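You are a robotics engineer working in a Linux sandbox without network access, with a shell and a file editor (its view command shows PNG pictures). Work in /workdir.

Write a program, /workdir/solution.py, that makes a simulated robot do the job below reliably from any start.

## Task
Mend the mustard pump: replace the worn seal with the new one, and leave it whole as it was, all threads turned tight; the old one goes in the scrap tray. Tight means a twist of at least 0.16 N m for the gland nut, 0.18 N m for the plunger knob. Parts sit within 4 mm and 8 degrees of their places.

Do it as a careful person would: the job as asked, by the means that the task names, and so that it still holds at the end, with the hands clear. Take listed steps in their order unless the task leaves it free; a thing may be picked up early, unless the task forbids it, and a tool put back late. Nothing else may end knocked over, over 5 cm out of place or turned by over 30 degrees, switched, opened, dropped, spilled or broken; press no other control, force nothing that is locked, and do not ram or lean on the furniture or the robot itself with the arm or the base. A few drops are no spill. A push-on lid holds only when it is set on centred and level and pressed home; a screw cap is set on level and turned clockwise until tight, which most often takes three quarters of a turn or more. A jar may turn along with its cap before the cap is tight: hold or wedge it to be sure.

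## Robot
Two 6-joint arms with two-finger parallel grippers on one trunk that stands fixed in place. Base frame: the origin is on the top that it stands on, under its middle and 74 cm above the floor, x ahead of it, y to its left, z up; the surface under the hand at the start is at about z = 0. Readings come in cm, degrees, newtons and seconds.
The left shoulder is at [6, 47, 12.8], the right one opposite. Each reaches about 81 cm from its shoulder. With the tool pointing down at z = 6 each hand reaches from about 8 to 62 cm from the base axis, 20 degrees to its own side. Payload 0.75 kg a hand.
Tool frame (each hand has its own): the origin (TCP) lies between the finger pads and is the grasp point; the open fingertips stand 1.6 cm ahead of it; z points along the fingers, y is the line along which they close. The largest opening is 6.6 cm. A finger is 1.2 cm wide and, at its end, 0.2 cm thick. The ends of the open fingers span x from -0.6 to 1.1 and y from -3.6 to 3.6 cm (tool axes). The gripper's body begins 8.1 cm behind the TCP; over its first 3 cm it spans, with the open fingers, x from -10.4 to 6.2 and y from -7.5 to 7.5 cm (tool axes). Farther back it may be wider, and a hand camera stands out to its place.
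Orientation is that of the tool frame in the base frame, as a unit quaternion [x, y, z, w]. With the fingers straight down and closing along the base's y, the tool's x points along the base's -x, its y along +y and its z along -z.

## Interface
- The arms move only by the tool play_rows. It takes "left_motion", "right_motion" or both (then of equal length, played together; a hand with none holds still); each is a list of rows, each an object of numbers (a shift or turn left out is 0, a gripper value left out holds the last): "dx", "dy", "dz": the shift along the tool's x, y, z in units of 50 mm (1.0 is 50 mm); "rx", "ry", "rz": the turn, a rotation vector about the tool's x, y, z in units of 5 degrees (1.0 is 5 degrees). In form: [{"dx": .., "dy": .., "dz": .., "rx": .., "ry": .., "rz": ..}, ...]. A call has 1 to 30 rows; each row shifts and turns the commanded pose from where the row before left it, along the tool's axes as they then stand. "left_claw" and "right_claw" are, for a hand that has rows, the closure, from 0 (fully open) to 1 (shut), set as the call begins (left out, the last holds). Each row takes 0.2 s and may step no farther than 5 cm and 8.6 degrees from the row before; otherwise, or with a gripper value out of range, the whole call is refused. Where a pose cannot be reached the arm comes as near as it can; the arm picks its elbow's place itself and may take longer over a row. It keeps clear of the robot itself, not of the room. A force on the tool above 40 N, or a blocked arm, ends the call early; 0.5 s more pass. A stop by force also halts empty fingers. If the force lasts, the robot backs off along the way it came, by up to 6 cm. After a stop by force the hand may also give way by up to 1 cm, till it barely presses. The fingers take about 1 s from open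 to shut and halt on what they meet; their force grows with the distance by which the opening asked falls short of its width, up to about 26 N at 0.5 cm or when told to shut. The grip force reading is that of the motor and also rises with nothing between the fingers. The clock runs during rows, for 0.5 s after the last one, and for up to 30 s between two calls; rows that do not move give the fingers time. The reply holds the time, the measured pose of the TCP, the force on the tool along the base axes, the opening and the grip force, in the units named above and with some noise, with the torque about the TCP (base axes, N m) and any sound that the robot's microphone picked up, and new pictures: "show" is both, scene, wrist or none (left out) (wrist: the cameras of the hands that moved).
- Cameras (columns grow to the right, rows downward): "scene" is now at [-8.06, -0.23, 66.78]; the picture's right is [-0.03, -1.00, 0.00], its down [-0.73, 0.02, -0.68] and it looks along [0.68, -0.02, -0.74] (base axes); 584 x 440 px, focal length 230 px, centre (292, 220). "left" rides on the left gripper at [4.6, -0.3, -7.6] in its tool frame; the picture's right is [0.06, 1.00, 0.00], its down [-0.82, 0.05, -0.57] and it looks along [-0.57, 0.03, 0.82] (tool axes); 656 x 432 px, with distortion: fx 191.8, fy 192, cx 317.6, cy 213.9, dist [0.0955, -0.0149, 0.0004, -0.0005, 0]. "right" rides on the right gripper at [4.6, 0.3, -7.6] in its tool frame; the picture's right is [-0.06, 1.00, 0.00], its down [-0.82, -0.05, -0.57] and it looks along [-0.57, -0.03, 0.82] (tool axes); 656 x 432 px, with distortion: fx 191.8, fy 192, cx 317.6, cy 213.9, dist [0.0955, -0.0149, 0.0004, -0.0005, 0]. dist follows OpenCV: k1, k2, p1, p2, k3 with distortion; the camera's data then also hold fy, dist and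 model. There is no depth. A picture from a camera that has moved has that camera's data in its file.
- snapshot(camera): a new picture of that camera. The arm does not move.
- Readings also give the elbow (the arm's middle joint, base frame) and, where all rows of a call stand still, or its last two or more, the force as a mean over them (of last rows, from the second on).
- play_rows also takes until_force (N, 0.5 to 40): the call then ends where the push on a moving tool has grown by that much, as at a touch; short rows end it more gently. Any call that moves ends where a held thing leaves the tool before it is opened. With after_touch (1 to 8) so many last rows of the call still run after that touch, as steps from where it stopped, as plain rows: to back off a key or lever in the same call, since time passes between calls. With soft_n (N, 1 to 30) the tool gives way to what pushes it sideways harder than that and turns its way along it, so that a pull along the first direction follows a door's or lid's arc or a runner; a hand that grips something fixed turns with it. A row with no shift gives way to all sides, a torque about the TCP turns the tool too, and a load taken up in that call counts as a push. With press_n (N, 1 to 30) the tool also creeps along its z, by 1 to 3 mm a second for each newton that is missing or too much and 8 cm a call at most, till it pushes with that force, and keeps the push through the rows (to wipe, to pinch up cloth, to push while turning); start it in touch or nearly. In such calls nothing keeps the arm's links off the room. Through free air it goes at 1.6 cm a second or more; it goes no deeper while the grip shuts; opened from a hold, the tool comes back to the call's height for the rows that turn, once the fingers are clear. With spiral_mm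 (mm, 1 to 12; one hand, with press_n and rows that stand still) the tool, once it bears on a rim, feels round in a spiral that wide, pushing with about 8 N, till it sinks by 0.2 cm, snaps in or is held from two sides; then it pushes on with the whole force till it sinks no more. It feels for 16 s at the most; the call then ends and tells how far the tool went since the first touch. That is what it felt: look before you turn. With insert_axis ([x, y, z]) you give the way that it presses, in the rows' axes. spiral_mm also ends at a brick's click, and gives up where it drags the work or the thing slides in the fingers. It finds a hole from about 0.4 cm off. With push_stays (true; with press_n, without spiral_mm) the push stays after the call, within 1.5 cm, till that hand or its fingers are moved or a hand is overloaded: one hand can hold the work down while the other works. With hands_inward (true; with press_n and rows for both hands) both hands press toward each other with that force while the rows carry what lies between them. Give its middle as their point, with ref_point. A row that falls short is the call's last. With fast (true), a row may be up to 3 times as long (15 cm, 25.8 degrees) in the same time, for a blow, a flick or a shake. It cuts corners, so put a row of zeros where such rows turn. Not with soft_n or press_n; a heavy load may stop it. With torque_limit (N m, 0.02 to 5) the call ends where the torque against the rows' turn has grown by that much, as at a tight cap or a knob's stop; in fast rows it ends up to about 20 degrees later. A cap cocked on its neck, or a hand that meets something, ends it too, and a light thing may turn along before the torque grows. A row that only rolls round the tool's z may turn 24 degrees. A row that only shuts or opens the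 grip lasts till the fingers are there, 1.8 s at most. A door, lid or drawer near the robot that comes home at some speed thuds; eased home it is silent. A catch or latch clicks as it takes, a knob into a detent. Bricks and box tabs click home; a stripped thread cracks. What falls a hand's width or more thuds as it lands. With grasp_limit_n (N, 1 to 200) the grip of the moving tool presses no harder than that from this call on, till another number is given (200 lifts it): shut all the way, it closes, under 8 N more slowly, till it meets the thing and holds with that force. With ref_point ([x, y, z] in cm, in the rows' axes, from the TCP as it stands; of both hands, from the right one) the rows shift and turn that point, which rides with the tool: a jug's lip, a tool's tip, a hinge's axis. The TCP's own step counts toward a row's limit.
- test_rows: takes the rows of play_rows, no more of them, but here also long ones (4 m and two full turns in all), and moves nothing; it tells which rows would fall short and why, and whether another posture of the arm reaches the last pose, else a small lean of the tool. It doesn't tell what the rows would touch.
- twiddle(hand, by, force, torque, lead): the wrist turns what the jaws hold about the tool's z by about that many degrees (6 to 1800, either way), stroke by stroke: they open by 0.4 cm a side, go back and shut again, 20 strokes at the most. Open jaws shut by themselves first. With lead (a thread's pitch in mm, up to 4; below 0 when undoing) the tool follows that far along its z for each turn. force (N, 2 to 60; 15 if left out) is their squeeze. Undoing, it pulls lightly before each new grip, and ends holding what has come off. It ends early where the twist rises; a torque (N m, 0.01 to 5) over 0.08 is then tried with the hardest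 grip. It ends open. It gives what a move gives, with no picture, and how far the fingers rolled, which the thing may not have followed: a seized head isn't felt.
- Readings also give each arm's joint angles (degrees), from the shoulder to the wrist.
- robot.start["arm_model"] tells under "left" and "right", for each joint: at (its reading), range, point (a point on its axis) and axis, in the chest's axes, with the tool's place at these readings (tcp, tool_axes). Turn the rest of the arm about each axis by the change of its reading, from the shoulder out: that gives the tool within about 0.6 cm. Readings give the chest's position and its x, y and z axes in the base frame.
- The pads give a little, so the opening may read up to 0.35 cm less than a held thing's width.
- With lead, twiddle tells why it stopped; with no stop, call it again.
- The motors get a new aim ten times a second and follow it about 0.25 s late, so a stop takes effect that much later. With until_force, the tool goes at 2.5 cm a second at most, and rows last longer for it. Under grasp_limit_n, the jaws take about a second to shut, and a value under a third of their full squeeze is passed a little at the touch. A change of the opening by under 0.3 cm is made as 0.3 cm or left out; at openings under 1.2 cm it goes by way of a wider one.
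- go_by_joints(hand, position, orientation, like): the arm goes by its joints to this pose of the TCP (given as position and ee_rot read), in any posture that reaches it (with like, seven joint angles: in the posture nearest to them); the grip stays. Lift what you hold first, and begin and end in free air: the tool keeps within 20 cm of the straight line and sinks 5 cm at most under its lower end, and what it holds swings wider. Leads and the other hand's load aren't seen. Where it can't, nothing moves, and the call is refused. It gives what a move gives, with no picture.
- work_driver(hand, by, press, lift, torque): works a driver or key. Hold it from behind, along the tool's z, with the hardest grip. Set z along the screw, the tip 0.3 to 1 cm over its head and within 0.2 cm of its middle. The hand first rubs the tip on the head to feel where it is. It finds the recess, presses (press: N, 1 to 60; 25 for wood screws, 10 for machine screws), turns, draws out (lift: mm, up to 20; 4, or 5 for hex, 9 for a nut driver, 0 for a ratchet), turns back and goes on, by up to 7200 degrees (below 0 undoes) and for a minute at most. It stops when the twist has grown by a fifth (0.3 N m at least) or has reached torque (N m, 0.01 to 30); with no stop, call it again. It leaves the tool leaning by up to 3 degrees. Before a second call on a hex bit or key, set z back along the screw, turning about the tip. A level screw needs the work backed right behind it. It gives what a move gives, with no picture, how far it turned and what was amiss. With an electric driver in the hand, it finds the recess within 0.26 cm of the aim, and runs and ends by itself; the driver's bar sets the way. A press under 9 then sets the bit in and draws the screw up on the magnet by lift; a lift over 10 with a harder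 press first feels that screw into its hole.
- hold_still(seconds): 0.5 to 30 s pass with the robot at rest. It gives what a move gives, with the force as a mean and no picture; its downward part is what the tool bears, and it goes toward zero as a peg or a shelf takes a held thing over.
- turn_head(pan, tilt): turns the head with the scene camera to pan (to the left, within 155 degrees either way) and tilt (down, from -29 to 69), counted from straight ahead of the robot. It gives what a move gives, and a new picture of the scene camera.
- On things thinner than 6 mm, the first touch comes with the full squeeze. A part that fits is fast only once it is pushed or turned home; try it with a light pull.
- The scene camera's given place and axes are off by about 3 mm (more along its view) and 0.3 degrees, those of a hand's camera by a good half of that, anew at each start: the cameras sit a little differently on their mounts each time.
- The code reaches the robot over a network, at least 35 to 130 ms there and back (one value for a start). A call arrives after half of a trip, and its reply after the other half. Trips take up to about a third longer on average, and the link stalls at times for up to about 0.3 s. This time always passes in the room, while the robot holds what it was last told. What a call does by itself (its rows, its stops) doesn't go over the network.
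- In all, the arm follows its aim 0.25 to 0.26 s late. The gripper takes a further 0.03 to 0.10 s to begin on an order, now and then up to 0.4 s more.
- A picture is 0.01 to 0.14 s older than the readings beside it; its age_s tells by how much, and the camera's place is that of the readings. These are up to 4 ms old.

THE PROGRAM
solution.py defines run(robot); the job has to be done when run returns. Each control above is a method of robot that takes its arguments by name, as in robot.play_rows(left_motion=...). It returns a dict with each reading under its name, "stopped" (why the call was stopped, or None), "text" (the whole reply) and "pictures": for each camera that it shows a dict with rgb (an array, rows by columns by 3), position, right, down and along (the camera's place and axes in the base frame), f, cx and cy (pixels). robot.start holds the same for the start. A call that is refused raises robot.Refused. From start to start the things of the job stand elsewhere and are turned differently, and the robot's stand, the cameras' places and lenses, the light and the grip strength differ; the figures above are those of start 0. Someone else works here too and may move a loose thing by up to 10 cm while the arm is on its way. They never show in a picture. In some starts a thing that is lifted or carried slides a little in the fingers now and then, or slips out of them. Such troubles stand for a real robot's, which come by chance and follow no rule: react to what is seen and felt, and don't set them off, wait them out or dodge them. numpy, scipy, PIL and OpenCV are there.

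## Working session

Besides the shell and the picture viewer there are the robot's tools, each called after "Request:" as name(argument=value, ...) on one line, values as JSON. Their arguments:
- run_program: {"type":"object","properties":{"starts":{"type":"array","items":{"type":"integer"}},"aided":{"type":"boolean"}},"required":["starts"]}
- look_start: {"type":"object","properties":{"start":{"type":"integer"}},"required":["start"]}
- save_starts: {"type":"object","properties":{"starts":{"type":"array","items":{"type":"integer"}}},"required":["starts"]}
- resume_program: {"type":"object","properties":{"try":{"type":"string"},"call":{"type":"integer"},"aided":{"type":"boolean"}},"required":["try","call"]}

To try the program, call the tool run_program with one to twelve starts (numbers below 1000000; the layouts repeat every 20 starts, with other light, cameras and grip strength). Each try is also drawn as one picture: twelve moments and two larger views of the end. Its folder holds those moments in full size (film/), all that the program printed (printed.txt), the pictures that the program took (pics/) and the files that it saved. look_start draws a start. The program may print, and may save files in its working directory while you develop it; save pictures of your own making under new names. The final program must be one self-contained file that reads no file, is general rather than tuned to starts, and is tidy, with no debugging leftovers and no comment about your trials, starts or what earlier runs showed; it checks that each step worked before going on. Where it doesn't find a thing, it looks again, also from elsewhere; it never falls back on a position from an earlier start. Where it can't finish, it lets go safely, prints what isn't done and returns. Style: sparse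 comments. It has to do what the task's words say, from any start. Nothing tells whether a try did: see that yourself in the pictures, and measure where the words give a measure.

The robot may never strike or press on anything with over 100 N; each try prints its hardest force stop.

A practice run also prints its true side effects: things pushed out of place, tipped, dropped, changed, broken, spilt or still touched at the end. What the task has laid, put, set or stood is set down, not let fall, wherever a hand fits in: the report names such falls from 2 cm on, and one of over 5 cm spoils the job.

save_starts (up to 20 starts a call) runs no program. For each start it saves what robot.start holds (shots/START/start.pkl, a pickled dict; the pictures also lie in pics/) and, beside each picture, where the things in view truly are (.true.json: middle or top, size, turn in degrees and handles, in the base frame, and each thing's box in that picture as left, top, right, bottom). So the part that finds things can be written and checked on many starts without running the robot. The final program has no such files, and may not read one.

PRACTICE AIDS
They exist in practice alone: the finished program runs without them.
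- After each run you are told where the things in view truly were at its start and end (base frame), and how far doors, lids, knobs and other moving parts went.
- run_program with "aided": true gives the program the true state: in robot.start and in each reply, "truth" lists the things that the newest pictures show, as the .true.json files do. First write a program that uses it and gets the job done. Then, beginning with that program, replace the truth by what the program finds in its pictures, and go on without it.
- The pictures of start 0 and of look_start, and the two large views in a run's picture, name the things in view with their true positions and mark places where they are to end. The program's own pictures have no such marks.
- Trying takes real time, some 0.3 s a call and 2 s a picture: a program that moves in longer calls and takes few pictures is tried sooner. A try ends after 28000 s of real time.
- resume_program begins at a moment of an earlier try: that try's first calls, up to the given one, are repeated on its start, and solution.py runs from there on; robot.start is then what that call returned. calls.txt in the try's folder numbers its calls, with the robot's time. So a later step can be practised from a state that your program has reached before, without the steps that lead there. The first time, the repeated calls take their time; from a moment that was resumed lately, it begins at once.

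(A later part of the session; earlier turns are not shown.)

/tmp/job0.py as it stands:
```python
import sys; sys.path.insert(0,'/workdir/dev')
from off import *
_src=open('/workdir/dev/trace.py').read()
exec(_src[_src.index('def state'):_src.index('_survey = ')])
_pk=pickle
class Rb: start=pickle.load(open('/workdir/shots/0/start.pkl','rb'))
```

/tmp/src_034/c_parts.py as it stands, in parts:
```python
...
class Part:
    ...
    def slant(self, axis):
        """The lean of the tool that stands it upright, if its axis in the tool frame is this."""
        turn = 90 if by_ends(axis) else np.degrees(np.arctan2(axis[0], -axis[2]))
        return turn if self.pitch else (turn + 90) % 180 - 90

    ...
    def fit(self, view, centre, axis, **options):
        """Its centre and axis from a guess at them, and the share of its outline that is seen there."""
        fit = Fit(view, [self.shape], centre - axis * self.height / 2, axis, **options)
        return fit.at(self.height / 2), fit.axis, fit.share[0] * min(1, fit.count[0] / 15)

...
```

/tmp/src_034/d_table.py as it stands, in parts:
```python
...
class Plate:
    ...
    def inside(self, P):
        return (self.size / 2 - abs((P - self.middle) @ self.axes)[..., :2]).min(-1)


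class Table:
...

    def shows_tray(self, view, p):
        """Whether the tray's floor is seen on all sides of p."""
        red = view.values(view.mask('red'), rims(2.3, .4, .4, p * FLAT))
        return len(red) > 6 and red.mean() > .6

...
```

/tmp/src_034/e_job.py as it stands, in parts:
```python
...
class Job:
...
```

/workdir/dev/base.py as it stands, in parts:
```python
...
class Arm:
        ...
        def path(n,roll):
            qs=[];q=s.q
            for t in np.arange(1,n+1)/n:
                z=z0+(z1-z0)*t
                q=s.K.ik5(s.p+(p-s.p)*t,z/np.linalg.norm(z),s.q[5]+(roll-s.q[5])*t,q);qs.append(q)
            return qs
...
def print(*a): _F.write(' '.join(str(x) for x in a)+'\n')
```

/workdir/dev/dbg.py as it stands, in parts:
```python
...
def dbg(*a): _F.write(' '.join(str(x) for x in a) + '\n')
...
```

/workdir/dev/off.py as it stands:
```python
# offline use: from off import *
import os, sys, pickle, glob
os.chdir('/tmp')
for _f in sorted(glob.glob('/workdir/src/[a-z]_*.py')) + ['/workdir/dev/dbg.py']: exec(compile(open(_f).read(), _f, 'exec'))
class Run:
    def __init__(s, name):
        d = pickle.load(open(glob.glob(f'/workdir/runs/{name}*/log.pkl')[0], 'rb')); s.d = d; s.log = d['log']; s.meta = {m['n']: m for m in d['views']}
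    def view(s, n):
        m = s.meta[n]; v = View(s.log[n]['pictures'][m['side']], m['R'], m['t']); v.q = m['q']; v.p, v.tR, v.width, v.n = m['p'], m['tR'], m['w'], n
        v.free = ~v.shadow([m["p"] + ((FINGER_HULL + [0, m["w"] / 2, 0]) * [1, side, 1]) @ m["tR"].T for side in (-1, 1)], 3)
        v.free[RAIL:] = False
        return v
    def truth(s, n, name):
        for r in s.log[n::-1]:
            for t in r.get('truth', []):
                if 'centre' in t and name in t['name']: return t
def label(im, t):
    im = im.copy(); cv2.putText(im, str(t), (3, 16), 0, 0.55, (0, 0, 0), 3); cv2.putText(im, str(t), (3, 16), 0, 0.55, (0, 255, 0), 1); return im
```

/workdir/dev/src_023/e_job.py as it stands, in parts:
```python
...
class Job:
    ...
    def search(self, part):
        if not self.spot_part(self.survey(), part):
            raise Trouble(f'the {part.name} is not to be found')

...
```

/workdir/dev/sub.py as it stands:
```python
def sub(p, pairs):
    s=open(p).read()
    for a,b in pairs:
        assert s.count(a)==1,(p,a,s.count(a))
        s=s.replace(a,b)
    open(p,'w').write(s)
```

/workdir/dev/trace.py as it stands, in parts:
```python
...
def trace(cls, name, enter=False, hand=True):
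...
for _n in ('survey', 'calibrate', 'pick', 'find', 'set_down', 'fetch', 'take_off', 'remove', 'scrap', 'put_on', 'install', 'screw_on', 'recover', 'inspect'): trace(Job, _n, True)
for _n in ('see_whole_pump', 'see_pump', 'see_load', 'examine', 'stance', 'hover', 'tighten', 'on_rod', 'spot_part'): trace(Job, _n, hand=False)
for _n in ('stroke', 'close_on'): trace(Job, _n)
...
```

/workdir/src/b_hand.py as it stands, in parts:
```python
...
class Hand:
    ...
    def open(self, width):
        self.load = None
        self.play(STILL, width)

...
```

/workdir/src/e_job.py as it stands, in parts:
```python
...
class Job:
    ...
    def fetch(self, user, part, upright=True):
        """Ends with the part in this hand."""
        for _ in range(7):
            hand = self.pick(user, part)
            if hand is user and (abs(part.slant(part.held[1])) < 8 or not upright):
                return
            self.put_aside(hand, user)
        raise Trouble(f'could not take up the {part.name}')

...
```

View /tmp/m.png

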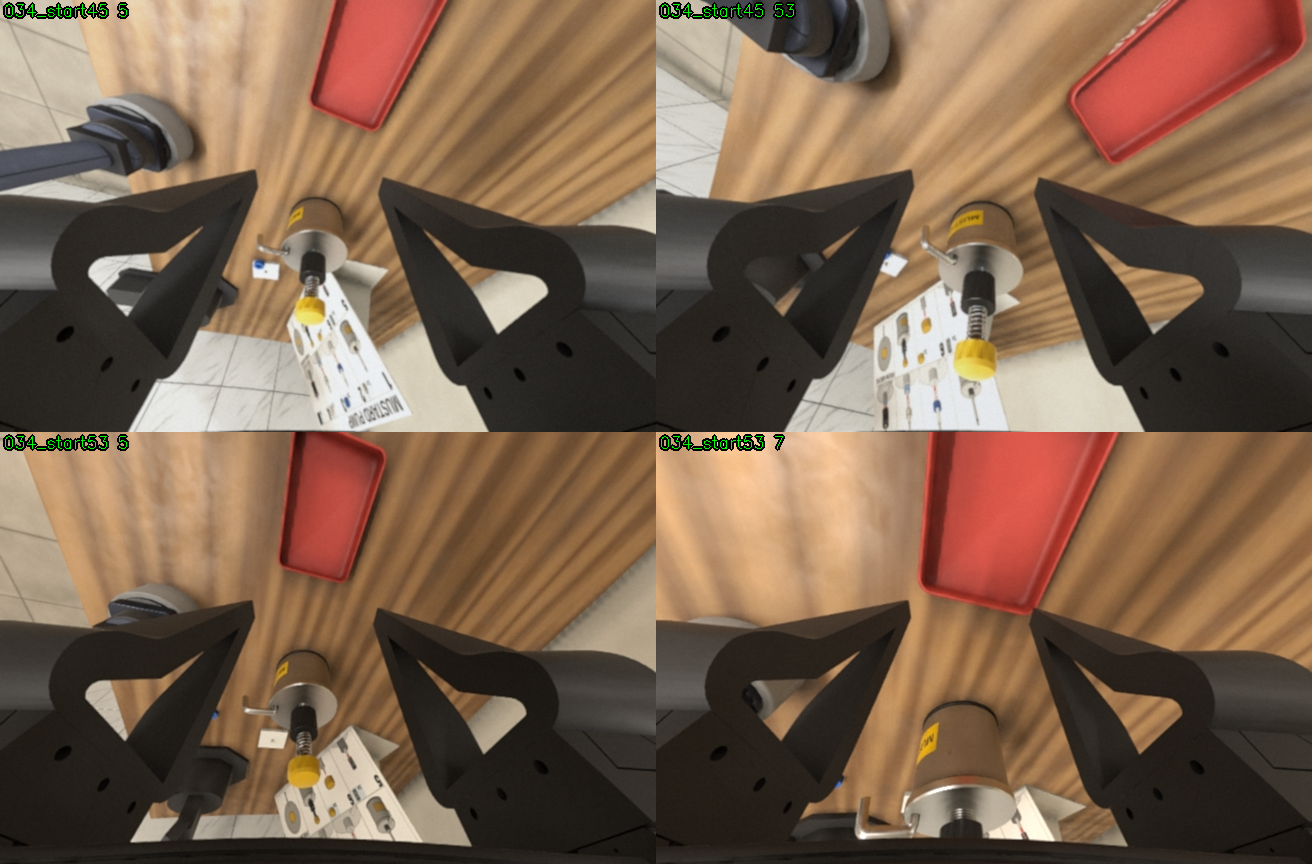

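```bash
cd /workdir && for d in runs/03[0-4]*; do echo "## $d"; awk '/^====/{s=$0} /close_on/{print s " :: " $0}' $d/dbg.txt | grep -v "knob\|nut" | sed 's/==== *//' | awk '{print}' | sed -E 's/close_on\([^)]*\)//' | cut -c1-200 | grep seal; done
```

```text
## runs/030_start3
## runs/031_start0
## runs/031_start11
putting the worn seal in the tray ::   197 t376  ->  [held [-0.01  0.    1.62] 0] T[29.6, -3.0, 13.2]/0/-90.0 p [29.7  -3.23 14.82] r -0 w 2.62 Fz -0.2 Tz -0.02
putting the worn seal in the tray ::    219 t434  ->  [held [ 0.3  -0.    1.28] -0] T[25.4, 10.4, 0.5]/0/-66.0 p [25.35 11.09  1.68] r -163 w 2.43 Fz 8.7 Tz 0.03
fitting the new seal ::    235 t472  ->  [held [0.21 0.   1.45] 0] T[5.2, -16.4, 0.5]/0/119.0 p [  5.65 -16.45   2.  ] r 82 w 2.43 Fz 3.8 Tz 0.03
## runs/031_start5
## runs/031_start6
putting the worn seal in the tray ::   190 t358  ->  [held [-0.06 -0.    1.77] 0] T[24.5, 1.9, 13.2]/0/-88.0 p [24.5   2.02 14.97] r -0 w 2.58 Fz 1.0 Tz -0.02
fitting the new seal ::    207 t395  ->  [held [ 0.67 -0.    1.61] -52] T[34.8, -3.4, 0.5]/0/-116.0 p [35.05 -3.39  2.26] r -104 w 2.4 Fz 3.3 Tz 0.07
fitting the new seal ::    222 t424  ->  [held [ 0.48 -0.    1.37] -0] T[34.2, 25.1, 0.5]/0/-107.0 p [33.93 24.88  1.85] r -130 w 2.45 Fz 4.4 Tz -0.05
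## runs/032_start11
trial 4 new seal ::   242 t1263  ->  [held [ 0.35 -0.    1.35] -0] T[5.2, -16.3, 0.5]/0/119.0 p [  5.74 -16.19   1.92] r 83 w 2.58 Fz 13.8 Tz -0.03
## runs/033_start11
## runs/034_start41
putting the worn seal in the tray ::   196 t391  ->  [held [-0.1   0.    1.72] 0] T[29.5, -3.0, 13.2]/0/-90.0 p [29.46 -3.9  14.92] r 2 w 2.64 Fz 0.0 Tz -0.02
putting the worn seal in the tray ::    225 t471  ->  [held [ 0.48 -0.    1.25] 20] T[10.9, 4.9, 0.5]/0/-27.0 p [12.04  5.22  1.59] r 90 w 2.49 Fz 5.0 Tz -0.14
fitting the new seal ::    242 t507  ->  [held [0.17 0.   1.31] 0] T[12.9, -19.5, 0.5]/0/132.0 p [ 12.85 -20.13   1.74] r 75 w 2.42 Fz 2.7 Tz 0.06
## runs/034_start44
## runs/034_start45
putting the worn seal in the tray ::   245 t470  ->  [held [0.15 0.   1.58] -0] T[29.5, -8.0, 13.2]/0/-89.0 p [29.84 -8.11 14.78] r -0 w 2.65 Fz 0.8 Tz -0.02
putting the worn seal in the tray ::    267 t519  ->  [held [ 0.18 -0.    1.18] 0] T[13.0, 9.3, 0.5]/0/-56.0 p [14.17  9.16  1.64] r 58 w 2.45 Fz 2.5 Tz -0.07
fitting the new seal ::    288 t570  ->  [held [0.13 0.   1.37] 0] T[20.4, -27.3, 1.3]/0/-35.0 p [ 20.6  -27.64   2.49] r 87 w 2.43 Fz 2.7 Tz 0.07
## runs/034_start50
putting the worn seal in the tray ::   197 t381  ->  [held [-0.04  0.    1.63] 0] T[29.5, -3.0, 13.2]/0/-90.0 p [29.51 -3.77 14.83] r -1 w 2.64 Fz -0.3 Tz -0.02
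putting the worn seal in the tray ::    219 t435  ->  [held [0.36 0.   1.28] -0] T[17.7, 6.8, 0.5]/0/-32.0 p [18.18  7.    1.68] r -143 w 2.57 Fz 11.5 Tz 0.12
fitting the new seal ::    238 t478  ->  [held [0.14 0.   1.21] 0] T[12.6, -23.8, 0.9]/21/112.0 p [ 12.24 -24.16   1.75] r 58 w 2.51 Fz 4.3 Tz -0.02
fitting the new seal ::    274 t568  ->  [held [0.42 0.   1.26] -0] T[16.1, 5.3, 0.5]/0/-107.0 p [16.08  5.13  1.72] r -65 w 2.48 Fz 5.5 Tz -0.04
## runs/034_start53
## runs/034_start55
putting the worn seal in the tray ::   206 t391  ->  [held [-0.06  0.    1.7 ] 0] T[29.5, 7.1, 13.2]/0/-89.0 p [29.69  7.7  14.9 ] r -0 w 2.62 Fz -0.2 Tz 0.01
fitting the new seal ::    223 t426  ->  [held [0.24 0.   1.37] -0] T[15.1, -3.0, 0.5]/0/-73.0 p [15.59 -2.89  1.96] r 26 w 2.56 Fz 10.6 Tz -0.01
## runs/034_start57
## runs/034_start59
putting the worn seal in the tray ::   197 t383  ->  [held [-0.1  -0.    1.76] 0] T[24.5, 2.0, 13.2]/0/-90.0 p [24.71  2.69 14.97] r -1 w 2.59 Fz -0.5 Tz 0.02
fitting the new seal ::    217 t426  ->  [held [ 0.08 -0.    1.21] 0] T[6.5, -26.3, 0.5]/0/27.0 p [  6.04 -26.06   1.64] r 4 w 2.5 Fz 5.2 Tz -0.08
fitting the new seal ::    235 t467  ->  [held [0.34 0.   1.39] 0] T[15.2, -8.5, 0.5]/0/147.0 p [15.39 -8.57  2.05] r -11 w 2.62 Fz 9.9 Tz -0.02
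```

```bash
cd /workdir && awk '/==== +fitting the new seal/{f=1} /==== +fitting the bush/{f=0} f' runs/034_start50/dbg.txt | cut -c1-230
```

```text
====  fitting the new seal
> install (new seal)
 > fetch (right, new seal)
  > pick (right, new seal)
   > find (right, new seal)
      232 t467 spot_part(view232, [ 13.23 -24.28   0.5 ], 14) -> ([ 12.06 -24.21   0.5 ]) [at [ 13.23 -24.28   0.5 ] [0. 0. 1.]] T[12.6, -23.9, 0.9]/21/111.0
     232 t467 examine(view232) -> True s1.73 [at [ 12.1  -24.19   0.55] [0. 0. 1.]] T[12.6, -23.9, 0.9]/21/111.0
    232 t467 hover() -> [ 75.82  -5.55 140.94   0.12  41.81  57.23] [at [ 12.1  -24.19   0.55] [0. 0. 1.]] T[12.6, -23.9, 0.9]/21/111.0
   238 t478 close_on([ 12.1  -24.19   0.55], [0. 0. 1.], 10) ->  [held [0.14 0.   1.21] 0] T[12.6, -23.8, 0.9]/21/112.0 p [ 12.24 -24.16   1.75] r 58 w 2.51 Fz 4.3 Tz -0.02
 > put_on (new seal)
  242 t489 see_load(view242) -> 0.90 [held [-0.17 -0.01  1.23] 1] T[25.9, -5.8, 23.1]/22/-42.0
  242 t489 see_pump(view242) -> Fit([29.47 -3.72 -0.13] tilt [ 0.   -0.01] lv [10.4] share [0.97]) [held [-0.17 -0.01  1.23] 1] T[25.9, -5.8, 23.1]/22/-42.0
  248 touch to [29.6  -3.61 21.6 ] err [ 0.07 -0.07  0.  ] Fz 5.5
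  249 touch to [29.59 -3.61 20.2 ] err [-0.09 -0.07  0.78] Fz 10.0
   ! 250 play_rows stopped in row 1 (right hand): it sank and bears again, or is held from two sides; the commanded pose is now the measured one the right tool went since the first touch: [0.02, -0.04, -0.64] | stopped in row 1 (r
  250 t504 feel() ->  [held [-0.17 -0.01  1.23] 1] T[29.6, -3.0, 19.3]/20/-42.0 p [29.5  -3.74 20.32] r -162 w 2.6 Fz -2.5 Tz 0.0
  251 touch to [29.58 -3.66 18.92] err [-0.06 -0.08  1.38] Fz 14.0
   ! 252 play_rows None the right tool went since the first touch: [0.01, 0.02, -0.27]
  252 t522 feel() ->  [held [-0.17 -0.01  1.23] 1] T[29.6, -3.0, 19.1]/12/-38.0 p [29.54 -3.72 20.04] r -163 w 2.57 Fz 13.6 Tz -0.03
 !! put_on: the new seal does not go over the rod
!! install: the new seal does not go over the rod
> recover ()
 > survey ()
 > set_down (right, [20])
  257 t536 stance([20]) -> [ 79.81  42.65  65.64   0.12  68.91 -70.78]
  260 t548 see_load(view260) -> 1.00 [held [-0.1  -0.01  1.09] 0] T[18.0, 4.0, 3.1]/4/-108.0
  265 touch to [16.58  4.94  1.41] err [-0.08 -0.06  0.3 ] Fz 13.3
  267 t558 open(4.23) ->  p [16.42  4.9   1.73] r -69 w 4.25 Fz -1.9 Tz 0.01
   269 t560 spot_part(view269, [16.42  4.94  0.62], 14) -> ([16.44  4.87  0.5 ]) [at [16.42  4.94  0.62] [0. 0. 1.]] T[16.1, 5.3, 0.5]/0/-107.0
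  269 t560 examine(view269) -> True s1.61 [at [16.39  4.89  0.44] [0. 0. 1.]] T[16.1, 5.3, 0.5]/0/-107.0
> install (new seal)
 > fetch (right, new seal)
  > pick (right, new seal)
   > find (right, new seal)
      271 t562 spot_part(view271, [16.39  4.89  0.44], 14) -> ([16.44  4.86  0.5 ]) [at [16.39  4.89  0.44] [0. 0. 1.]] T[16.1, 5.3, 0.5]/0/-107.0
     271 t562 examine(view271) -> True s1.53 [at [16.4   4.87  0.46] [0. 0. 1.]] T[16.1, 5.3, 0.5]/0/-107.0
    271 t562 hover() -> [ 80.36  42.65  65.38   0.12  69.17 -64.24] [at [16.4   4.87  0.46] [0. 0. 1.]] T[16.1, 5.3, 0.5]/0/-107.0
   274 t568 close_on([16.4   4.87  0.46], [0. 0. 1.], 10) ->  [held [0.42 0.   1.26] -0] T[16.1, 5.3, 0.5]/0/-107.0 p [16.08  5.13  1.72] r -65 w 2.48 Fz 5.5 Tz -0.04
 > put_on (new seal)
  277 t576 see_load(view277) -> 1.00 [held [ 0.32 -0.    1.44] 0] T[27.4, -5.3, 23.4]/1/-28.0
  277 t576 see_pump(view277) -> Fit([29.48 -3.76 -0.09] tilt [ 0.01 -0.01] lv [10.4] share [0.94]) [held [ 0.32 -0.    1.44] 0] T[27.4, -5.3, 23.4]/1/-28.0
  283 touch to [29.25 -3.99 21.79] err [-0.05  0.04  0.03] Fz 7.9
  284 touch to [29.25 -3.99 20.42] err [-0.01 -0.05  0.23] Fz 6.8
  285 touch to [29.24 -4.   19.25] err [ 0.02 -0.04 -0.09] Fz 6.3
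  286 touch to [29.24 -3.99 17.75] err [ 0.04 -0.04  0.09] Fz 5.5
  287 touch to [29.25 -3.99 16.45] err [ 0.01 -0.02  0.1 ] Fz 4.9
  288 touch to [29.25 -3.99 15.14] err [ 0.03 -0.06  0.12] Fz 3.9
  289 touch to [29.25 -3.99 14.34] err [ 0.03 -0.06  0.43] Fz 5.6
 291 t594 open(4.03) ->  p [29.3  -4.05 14.78] r -161 w 4.03 Fz -2.5 Tz 0.01
  294 t598 see_pump(view294) -> Fit([29.49 -3.73 -0.1 ] tilt [0. 0.] lv [10.4] share [0.94])
 294 t598 on_rod() -> True [lv 12.70] T[29.6, -3.0, 13.2]/0/-31.0
== checkpoint 7 call 294
```

```bash
cd /workdir && cat > /tmp/h4.py <<'E'
exec(open('/tmp/job0.py').read())
import re
job=Job(Rb); ims=[]
for name in sys.argv[1:]:
    r=Run(name)
    txt=open(glob.glob(f'/workdir/runs/{name}*/dbg.txt')[0]).read()
    step=None
    for line in txt.split('\n'):
        if line.startswith('===='): step=line
        m=re.search(r'see_load\(view(\d+)\) -> ([\d.]+) \[held \[([^\]]*)\] (-?\d+)\](.*)',line)
        if not m: continue
        part=next(p for p in job.parts if p.name in step)
        v=r.view(int(m[1])); c=np.array(m[3].split(),float); sl=np.radians(float(m[4]))
        a=np.array([np.sin(sl),0,-np.cos(sl)])
        c2,a2,sh=part.fit(v,v.p+v.tR@c,v.tR@a,shift=.3,tilt=12)
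        a2=v.tR.T@a2
        print(name,m[1],part.name,'share',m[2],'%.2f'%sh,'cant %.0f'%np.degrees(np.arcsin(a2[1])),'slant',m[4],'%.0f'%part.slant(a2),m[5])
    del r
E
python /tmp/h4.py 034_start50 034_start41 034_start45 034_start55 034_start59
```

```text
034_start50 77 plunger knob share 0.99 1.00 cant -1 slant 1 8  T[29.6, -2.9, 24.8]/0/-51.0
034_start50 79 plunger knob share 1.00 1.00 cant 0 slant 1 7  T[30.4, -20.2, 5.2]/0/-64.0
034_start50 94 spring share 0.86 0.79 cant -2 slant 0 -2  T[29.5, -3.0, 25.5]/0/-89.0
034_start50 96 spring share 1.00 1.00 cant 0 slant 0 -0  T[16.8, -14.6, 6.0]/0/-25.0
034_start50 162 gland nut share 1.00 1.00 cant 0 slant 0 4  T[29.5, -3.1, 25.5]/1/-54.0
034_start50 164 gland nut share 0.97 0.97 cant 1 slant 1 3  T[27.9, -29.0, 5.8]/2/-102.0
034_start50 181 bush share 0.96 1.00 cant 4 slant 0 -5  T[29.6, -3.0, 23.7]/0/-90.0
034_start50 183 bush share 1.00 1.00 cant 1 slant 0 -1  T[8.0, -17.4, 4.7]/1/-91.0
034_start50 199 worn seal share 1.00 1.00 cant 0 slant 0 -2  T[29.6, -3.1, 23.7]/0/-90.0
034_start50 201 worn seal share 1.00 1.00 cant 1 slant 0 -1  T[17.8, 6.6, 4.8]/1/-33.0
034_start50 222 worn seal share 0.93 1.00 cant 10 slant 0 4  T[26.5, 24.9, 5.0]/0/4.0
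034_start50 242 new seal share 0.90 0.94 cant -10 slant 1 7  T[25.9, -5.8, 23.1]/22/-42.0
034_start50 260 new seal share 1.00 1.00 cant 0 slant 0 -3  T[18.0, 4.0, 3.1]/4/-108.0
034_start50 277 new seal share 1.00 1.00 cant 2 slant 0 8  T[27.4, -5.3, 23.4]/1/-28.0
034_start50 303 bush share 0.97 0.96 cant -1 slant -0 -3  T[26.0, -5.5, 23.1]/0/-102.0
034_start50 331 gland nut share 1.00 1.00 cant 0 slant -0 2  T[25.8, -6.2, 24.0]/0/-75.0
034_start50 415 spring share 0.96 1.00 cant 1 slant 0 0  T[25.8, -6.1, 24.6]/0/55.0
034_start50 440 plunger knob share 0.95 0.99 cant 1 slant 1 6  T[25.6, -6.3, 22.9]/1/-34.0
034_start41 76 plunger knob share 0.99 1.00 cant 0 slant 0 7  T[29.4, -3.0, 24.4]/1/-50.0
034_start41 78 plunger knob share 0.99 0.97 cant -0 slant 1 8  T[37.6, -18.5, 4.8]/0/-91.0
034_start41 94 spring share 0.84 0.84 cant -0 slant -0 -1  T[29.4, -3.0, 25.5]/0/-89.0
034_start41 96 spring share 1.00 1.00 cant -0 slant -0 -1  T[22.8, -17.0, 6.0]/1/61.0
034_start41 160 gland nut share 1.00 1.00 cant 0 slant 0 4  T[29.5, -3.1, 25.4]/0/-56.0
034_start41 162 gland nut share 1.00 1.00 cant 0 slant 0 4  T[38.1, -27.2, 5.9]/0/-97.0
034_start41 181 bush share 0.97 0.93 cant 5 slant 0 -1  T[29.5, -3.2, 23.8]/0/-91.0
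034_start41 183 bush share 1.00 1.00 cant 2 slant 0 -2  T[34.0, -34.7, 4.9]/1/-92.0
034_start41 198 worn seal share 1.00 1.00 cant -0 slant -0 -1  T[29.5, -3.1, 23.6]/0/-90.0
034_start41 200 worn seal share 1.00 1.00 cant 1 slant -0 -1  T[17.9, 7.2, 4.9]/1/-29.0
034_start41 228 worn seal share 1.00 1.00 cant 7 slant 20 25  T[26.2, 24.9, 5.4]/20/-65.0
034_start41 246 new seal share 1.00 1.00 cant -8 slant 0 5  T[26.4, -5.2, 22.7]/0/-5.0
034_start41 266 bush share 1.00 1.00 cant -4 slant -0 -1  T[26.2, -6.0, 23.0]/1/42.0
034_start41 291 gland nut share 1.00 1.00 cant 0 slant 0 2  T[26.4, -6.1, 24.4]/1/-55.0
034_start41 372 spring share 1.00 1.00 cant -0 slant -0 -0  T[26.0, -6.5, 25.0]/0/88.0
034_start41 398 plunger knob share 1.00 0.99 cant 2 slant -0 7  T[25.9, -6.4, 23.3]/0/-63.0
034_start45 122 plunger knob share 0.99 0.99 cant -0 slant 1 8  T[29.5, -8.0, 24.7]/1/-52.0
034_start45 124 plunger knob share 0.99 0.99 cant -0 slant 1 8  T[17.6, -19.1, 5.2]/1/-60.0
034_start45 140 spring share 0.86 0.86 cant -1 slant 0 1  T[29.5, -7.8, 25.6]/0/-90.0
034_start45 142 spring share 1.00 1.00 cant 1 slant 0 -0  T[8.6, -19.4, 6.2]/0/-87.0
034_start45 209 gland nut share 1.00 1.00 cant 0 slant 0 5  T[29.5, -7.9, 25.6]/0/-53.0
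034_start45 211 gland nut share 1.00 1.00 cant 0 slant 1 6  T[18.8, 3.2, 5.3]/0/-121.0
034_start45 227 bush share 1.00 1.00 cant 6 slant 0 1  T[29.6, -7.9, 23.7]/1/-89.0
034_start45 230 bush share 1.00 1.00 cant -3 slant 0 2  T[13.3, -11.4, 4.4]/0/99.0
034_start45 247 worn seal share 1.00 1.00 cant 1 slant -0 -3  T[29.3, -8.1, 23.9]/0/-89.0
034_start45 249 worn seal share 1.00 1.00 cant 1 slant -0 1  T[12.3, 9.1, 4.4]/0/-56.0
034_start45 270 worn seal share 1.00 1.00 cant -6 slant 0 8  T[26.1, 20.2, 5.0]/0/-37.0
034_start45 292 new seal share 1.00 1.00 cant -7 slant 1 7  T[25.8, -10.8, 22.9]/1/-146.0
034_start45 313 bush share 1.00 1.00 cant 1 slant -0 -0  T[25.9, -10.5, 23.1]/0/139.0
034_start45 341 gland nut share 1.00 1.00 cant -0 slant 0 1  T[26.5, -10.8, 25.0]/1/-46.0
034_start45 447 spring share 0.96 0.96 cant -1 slant 0 0  T[25.9, -10.4, 24.5]/0/96.0
034_start45 473 plunger knob share 1.00 0.99 cant 1 slant 0 7  T[25.4, -10.9, 23.5]/0/-59.0
034_start55 82 plunger knob share 1.00 0.99 cant -2 slant 0 7  T[29.4, 7.2, 24.7]/0/-52.0
034_start55 84 plunger knob share 1.00 0.96 cant -3 slant 1 7  T[17.8, 18.6, 5.0]/0/-63.0
034_start55 100 spring share 0.75 0.73 cant -0 slant 0 1  T[29.5, 7.0, 25.6]/0/-90.0
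034_start55 102 spring share 1.00 1.00 cant -1 slant -0 1  T[34.3, 22.7, 6.5]/0/-90.0
034_start55 170 gland nut share 1.00 1.00 cant -1 slant -0 4  T[29.5, 7.1, 25.5]/0/-56.0
034_start55 172 gland nut share 0.92 0.94 cant 0 slant 0 1  T[25.5, 22.6, 6.0]/0/-67.0
034_start55 190 bush share 1.00 1.00 cant -3 slant -0 -1  T[29.5, 7.2, 23.7]/0/-90.0
034_start55 192 bush share 1.00 1.00 cant 1 slant -0 -0  T[43.3, 21.0, 4.6]/1/-89.0
034_start55 208 worn seal share 1.00 1.00 cant 3 slant 0 -2  T[29.6, 6.9, 23.8]/0/-89.0
034_start55 210 worn seal share 1.00 1.00 cant -1 slant 0 1  T[26.8, 35.0, 5.3]/1/-29.0
034_start55 227 new seal share 1.00 1.00 cant 13 slant -0 -0  T[28.7, 11.1, 23.1]/1/84.0
034_start55 256 bush share 1.00 1.00 cant 5 slant -0 -1  T[28.8, 11.0, 23.3]/1/-93.0
034_start55 279 gland nut share 1.00 1.00 cant -0 slant 1 2  T[28.8, 11.5, 24.2]/0/-71.0
034_start55 363 spring share 1.00 1.00 cant 1 slant -0 -1  T[28.5, 11.4, 24.6]/1/-78.0
034_start55 392 plunger knob share 1.00 1.00 cant -2 slant 1 4  T[28.9, 12.3, 23.8]/0/-51.0
034_start59 78 plunger knob share 1.00 0.99 cant -1 slant 0 6  T[24.5, 1.9, 24.7]/1/-59.0
034_start59 80 plunger knob share 1.00 1.00 cant -1 slant 1 6  T[14.8, 15.3, 5.1]/0/-60.0
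034_start59 96 spring share 0.87 0.90 cant 2 slant 1 3  T[24.6, 2.0, 25.8]/1/-90.0
034_start59 98 spring share 1.00 1.00 cant -1 slant 1 1  T[32.8, 16.9, 6.2]/1/-82.0
034_start59 162 gland nut share 1.00 1.00 cant 0 slant 0 0  T[24.5, 2.0, 25.5]/2/-55.0
034_start59 164 gland nut share 0.98 0.99 cant 0 slant 1 2  T[24.0, 18.1, 5.9]/1/-57.0
034_start59 181 bush share 0.96 0.96 cant -1 slant 0 -3  T[24.5, 1.9, 23.8]/0/-90.0
034_start59 183 bush share 1.00 1.00 cant 1 slant 0 0  T[41.8, 12.1, 4.5]/1/-81.0
034_start59 199 worn seal share 1.00 1.00 cant 2 slant 0 -0  T[24.4, 1.9, 23.7]/0/-90.0
034_start59 201 worn seal share 1.00 1.00 cant 2 slant 0 -2  T[21.3, 30.1, 5.1]/1/-21.0
034_start59 220 new seal share 1.00 1.00 cant 4 slant 1 9  T[15.1, -8.6, 4.4]/0/147.0
034_start59 239 new seal share 1.00 1.00 cant -3 slant 0 7  T[23.8, 6.2, 22.6]/0/-28.0
034_start59 265 bush share 1.00 1.00 cant 1 slant 0 -2  T[24.2, 6.2, 23.3]/0/-76.0
034_start59 291 gland nut share 0.99 0.99 cant -0 slant 1 2  T[24.5, 6.5, 24.1]/0/-52.0
034_start59 374 spring share 1.00 1.00 cant 1 slant 0 -0  T[24.2, 6.5, 24.5]/0/-24.0
034_start59 401 plunger knob share 0.99 0.95 cant -2 slant 0 4  T[24.1, 7.1, 23.6]/0/-57.0
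```

```bash
cd /workdir && python - <<'E'
import json,glob,pickle
for s in range(20):
    f=glob.glob(f'shots/{s}/pics/*scene.true.json') or glob.glob(f'shots/{s}/*scene*.true.json')
    d=json.load(open(f[0]))
    things=d if isinstance(d,list) else d.get('things',d)
    if s==0: print(json.dumps(things)[:1800])
    print(s,[(t['name'][:14],t.get('centre') or t.get('middle'),t.get('tilt'),t.get('yaw')) for t in things if any(k in t['name'] for k in('new','board','plate','card'))])
E
```

```text
[{"name": "new seal", "centre": [36.1, -32.2, 0.5], "size": [2.7, 2.7, 1.0], "yaw": -52.0, "tilt": 0, "foot_top_z": [0.0, 1.0], "box": [376, 249, 385, 257]}, {"name": "return spring", "centre": [29.5, -3.0, 17.3], "size": [2.2, 2.1, 4.0], "yaw": -90.0, "tilt": 0, "foot_top_z": [15.3, 19.3], "box": [293, 241, 302, 247]}, {"name": "gland nut", "centre": [29.5, -3.0, 13.4], "size": [4.4, 4.4, 3.8], "yaw": -90.0, "tilt": 0, "foot_top_z": [11.5, 15.3], "box": [289, 240, 305, 259]}, {"name": "plunger knob", "centre": [29.5, -3.0, 20.4], "size": [4.2, 4.2, 2.1], "yaw": -90.0, "tilt": 0, "foot_top_z": [19.3, 21.4], "box": [290, 226, 306, 242]}, {"name": "scrap tray", "top": [26.5, 25.0, 0.4], "size": [13.6, 9.6], "yaw": -90.0}, {"name": "mustard pump", "centre": [27.3, -3.0, 10.4], "size": [12.0, 16.5, 20.8], "yaw": -90.0, "tilt": 0, "foot_top_z": [0.0, 20.8], "box": [277, 239, 318, 290]}, {"name": "peg board", "centre": [26.5, -27.0, 0.8], "size": [7.0, 7.0, 1.6], "yaw": -90.0, "tilt": 0, "foot_top_z": [0.0, 1.6], "box": [359, 268, 387, 290]}, {"name": "leaflet", "centre": [60.4, -23.6, 13.3], "size": [42.0, 19.3, 26.5], "yaw": -98.0, "tilt": 0, "foot_top_z": [0.0, 26.5], "box": [290, 137, 416, 226]}, {"name": "scrap tray", "centre": [26.5, 25.0, 1.3], "size": [15.0, 11.0, 2.5], "yaw":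 -90.0, "tilt": 0, "foot_top_z": [0.0, 2.5], "box": [176, 264, 233, 301]}]
0 [('new seal', [36.1, -32.2, 0.5], 0, -52.0), ('peg board', [26.5, -27.0, 0.8], 0, -90.0)]
1 [('new seal', [12.9, -19.4, 0.5], 0, 132.0), ('peg board', [26.5, -27.0, 0.8], 0, -90.0)]
2 [('new seal', [34.2, -11.4, 0.5], 0, 93.0), ('peg board', [26.5, -22.0, 0.8], 0, -90.0)]
3 [('new seal', [38.2, -7.8, 0.5], 0, 36.0), ('peg board', [21.5, -32.0, 0.8], 0, -90.0)]
4 [('new seal', [17.8, -15.2, 0.5], 0, -150.0), ('peg board', [26.5, -22.0, 0.8], 0, -90.0)]
5 [('new seal', [20.4, -27.4, 1.3], 0, -35.0), ('peg board', [22.6, -30.3, 0.8], 0, -80.0)]
6 [('new seal', [34.7, -3.4, 0.5], 0, -117.0), ('peg board', [21.5, -22.0, 0.8], 0, -90.0)]
7 [('new seal', [22.8, -29.5, 0.5], 0, 41.0), ('peg board', [26.5, -22.0, 0.8], 0, -90.0)]
8 [('new seal', [30.5, -16.2, 0.5], 0, -64.0), ('peg board', [26.5, -27.0, 0.8], 0, -90.0)]
9 [('new seal', [42.6, -33.5, 0.5], 0, 122.0), ('peg board', [26.5, -32.0, 0.8], 0, -90.0)]
10 [('new seal', [12.6, -23.9, 0.9], 21, 111.0), ('peg board', [17.1, -23.2, 0.8], 0, -79.0)]
11 [('new seal', [5.2, -16.3, 0.5], 0, 119.0), ('peg board', [26.5, -27.0, 0.8], 0, -90.0)]
12 [('new seal', [32.4, -18.9, 0.5], 0, 53.0), ('peg board', [21.5, -27.0, 0.8], 0, -90.0)]
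13 [('new seal', [6.2, -23.8, 0.5], 0, -179.0), ('peg board', [21.5, -32.0, 0.8], 0, -90.0)]
14 [('new seal', [26.4, -28.0, 0.5], 0, -176.0), ('peg board', [26.5, -17.0, 0.8], 0, -90.0)]
15 [('new seal', [15.1, -3.0, 0.5], 0, -73.0), ('peg board', [26.5, -17.0, 0.8], 0, -90.0)]
16 [('new seal', [31.0, -16.7, 0.5], 0, -56.0), ('peg board', [21.5, -22.0, 0.8], 0, -90.0)]
17 [('new seal', [8.1, -29.2, 0.5], 0, -45.0), ('peg board', [16.5, -27.0, 0.8], 0, -90.0)]
18 [('new seal', [21.3, -18.8, 0.5], 0, -44.0), ('peg board', [21.5, -32.0, 0.8], 0, -90.0)]
19 [('new seal', [6.6, -26.3, 0.5], 0, 27.0), ('peg board', [21.5, -22.0, 0.8], 0, -90.0)]
```

```bash
cd /workdir && python - <<'E'
import sys; sys.path.insert(0,'dev')
from sub import sub
sub('src/e_job.py',[
("""            if hand is user and (abs(part.slant(part.held[1])) < 8 or not upright):
                return
""","""            askew = abs(part.slant(part.held[1])) > 8 or self.table.on_edge(part.centre)
            if hand is user and not (upright and askew):
                return
""")])
sub('src/d_table.py',[
("""    def shows_tray(self, view, p):""","""    def on_edge(self, p):
        \"\"\"Whether a small part at p may be leaning on the board's edge.\"\"\"
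        return -1.9 < self.board.inside(p) < .5

    def shows_tray(self, view, p):""")])
sub('dev/trace.py',[("for _n in ('see_whole_pump', 'see_pump'","for _n in ('see_pump'")])
E
dev/mk.sh dev/trace.py dev/y1.py && python -c "import solution" && rm -f dbg.txt
```

```text
(no output)
```

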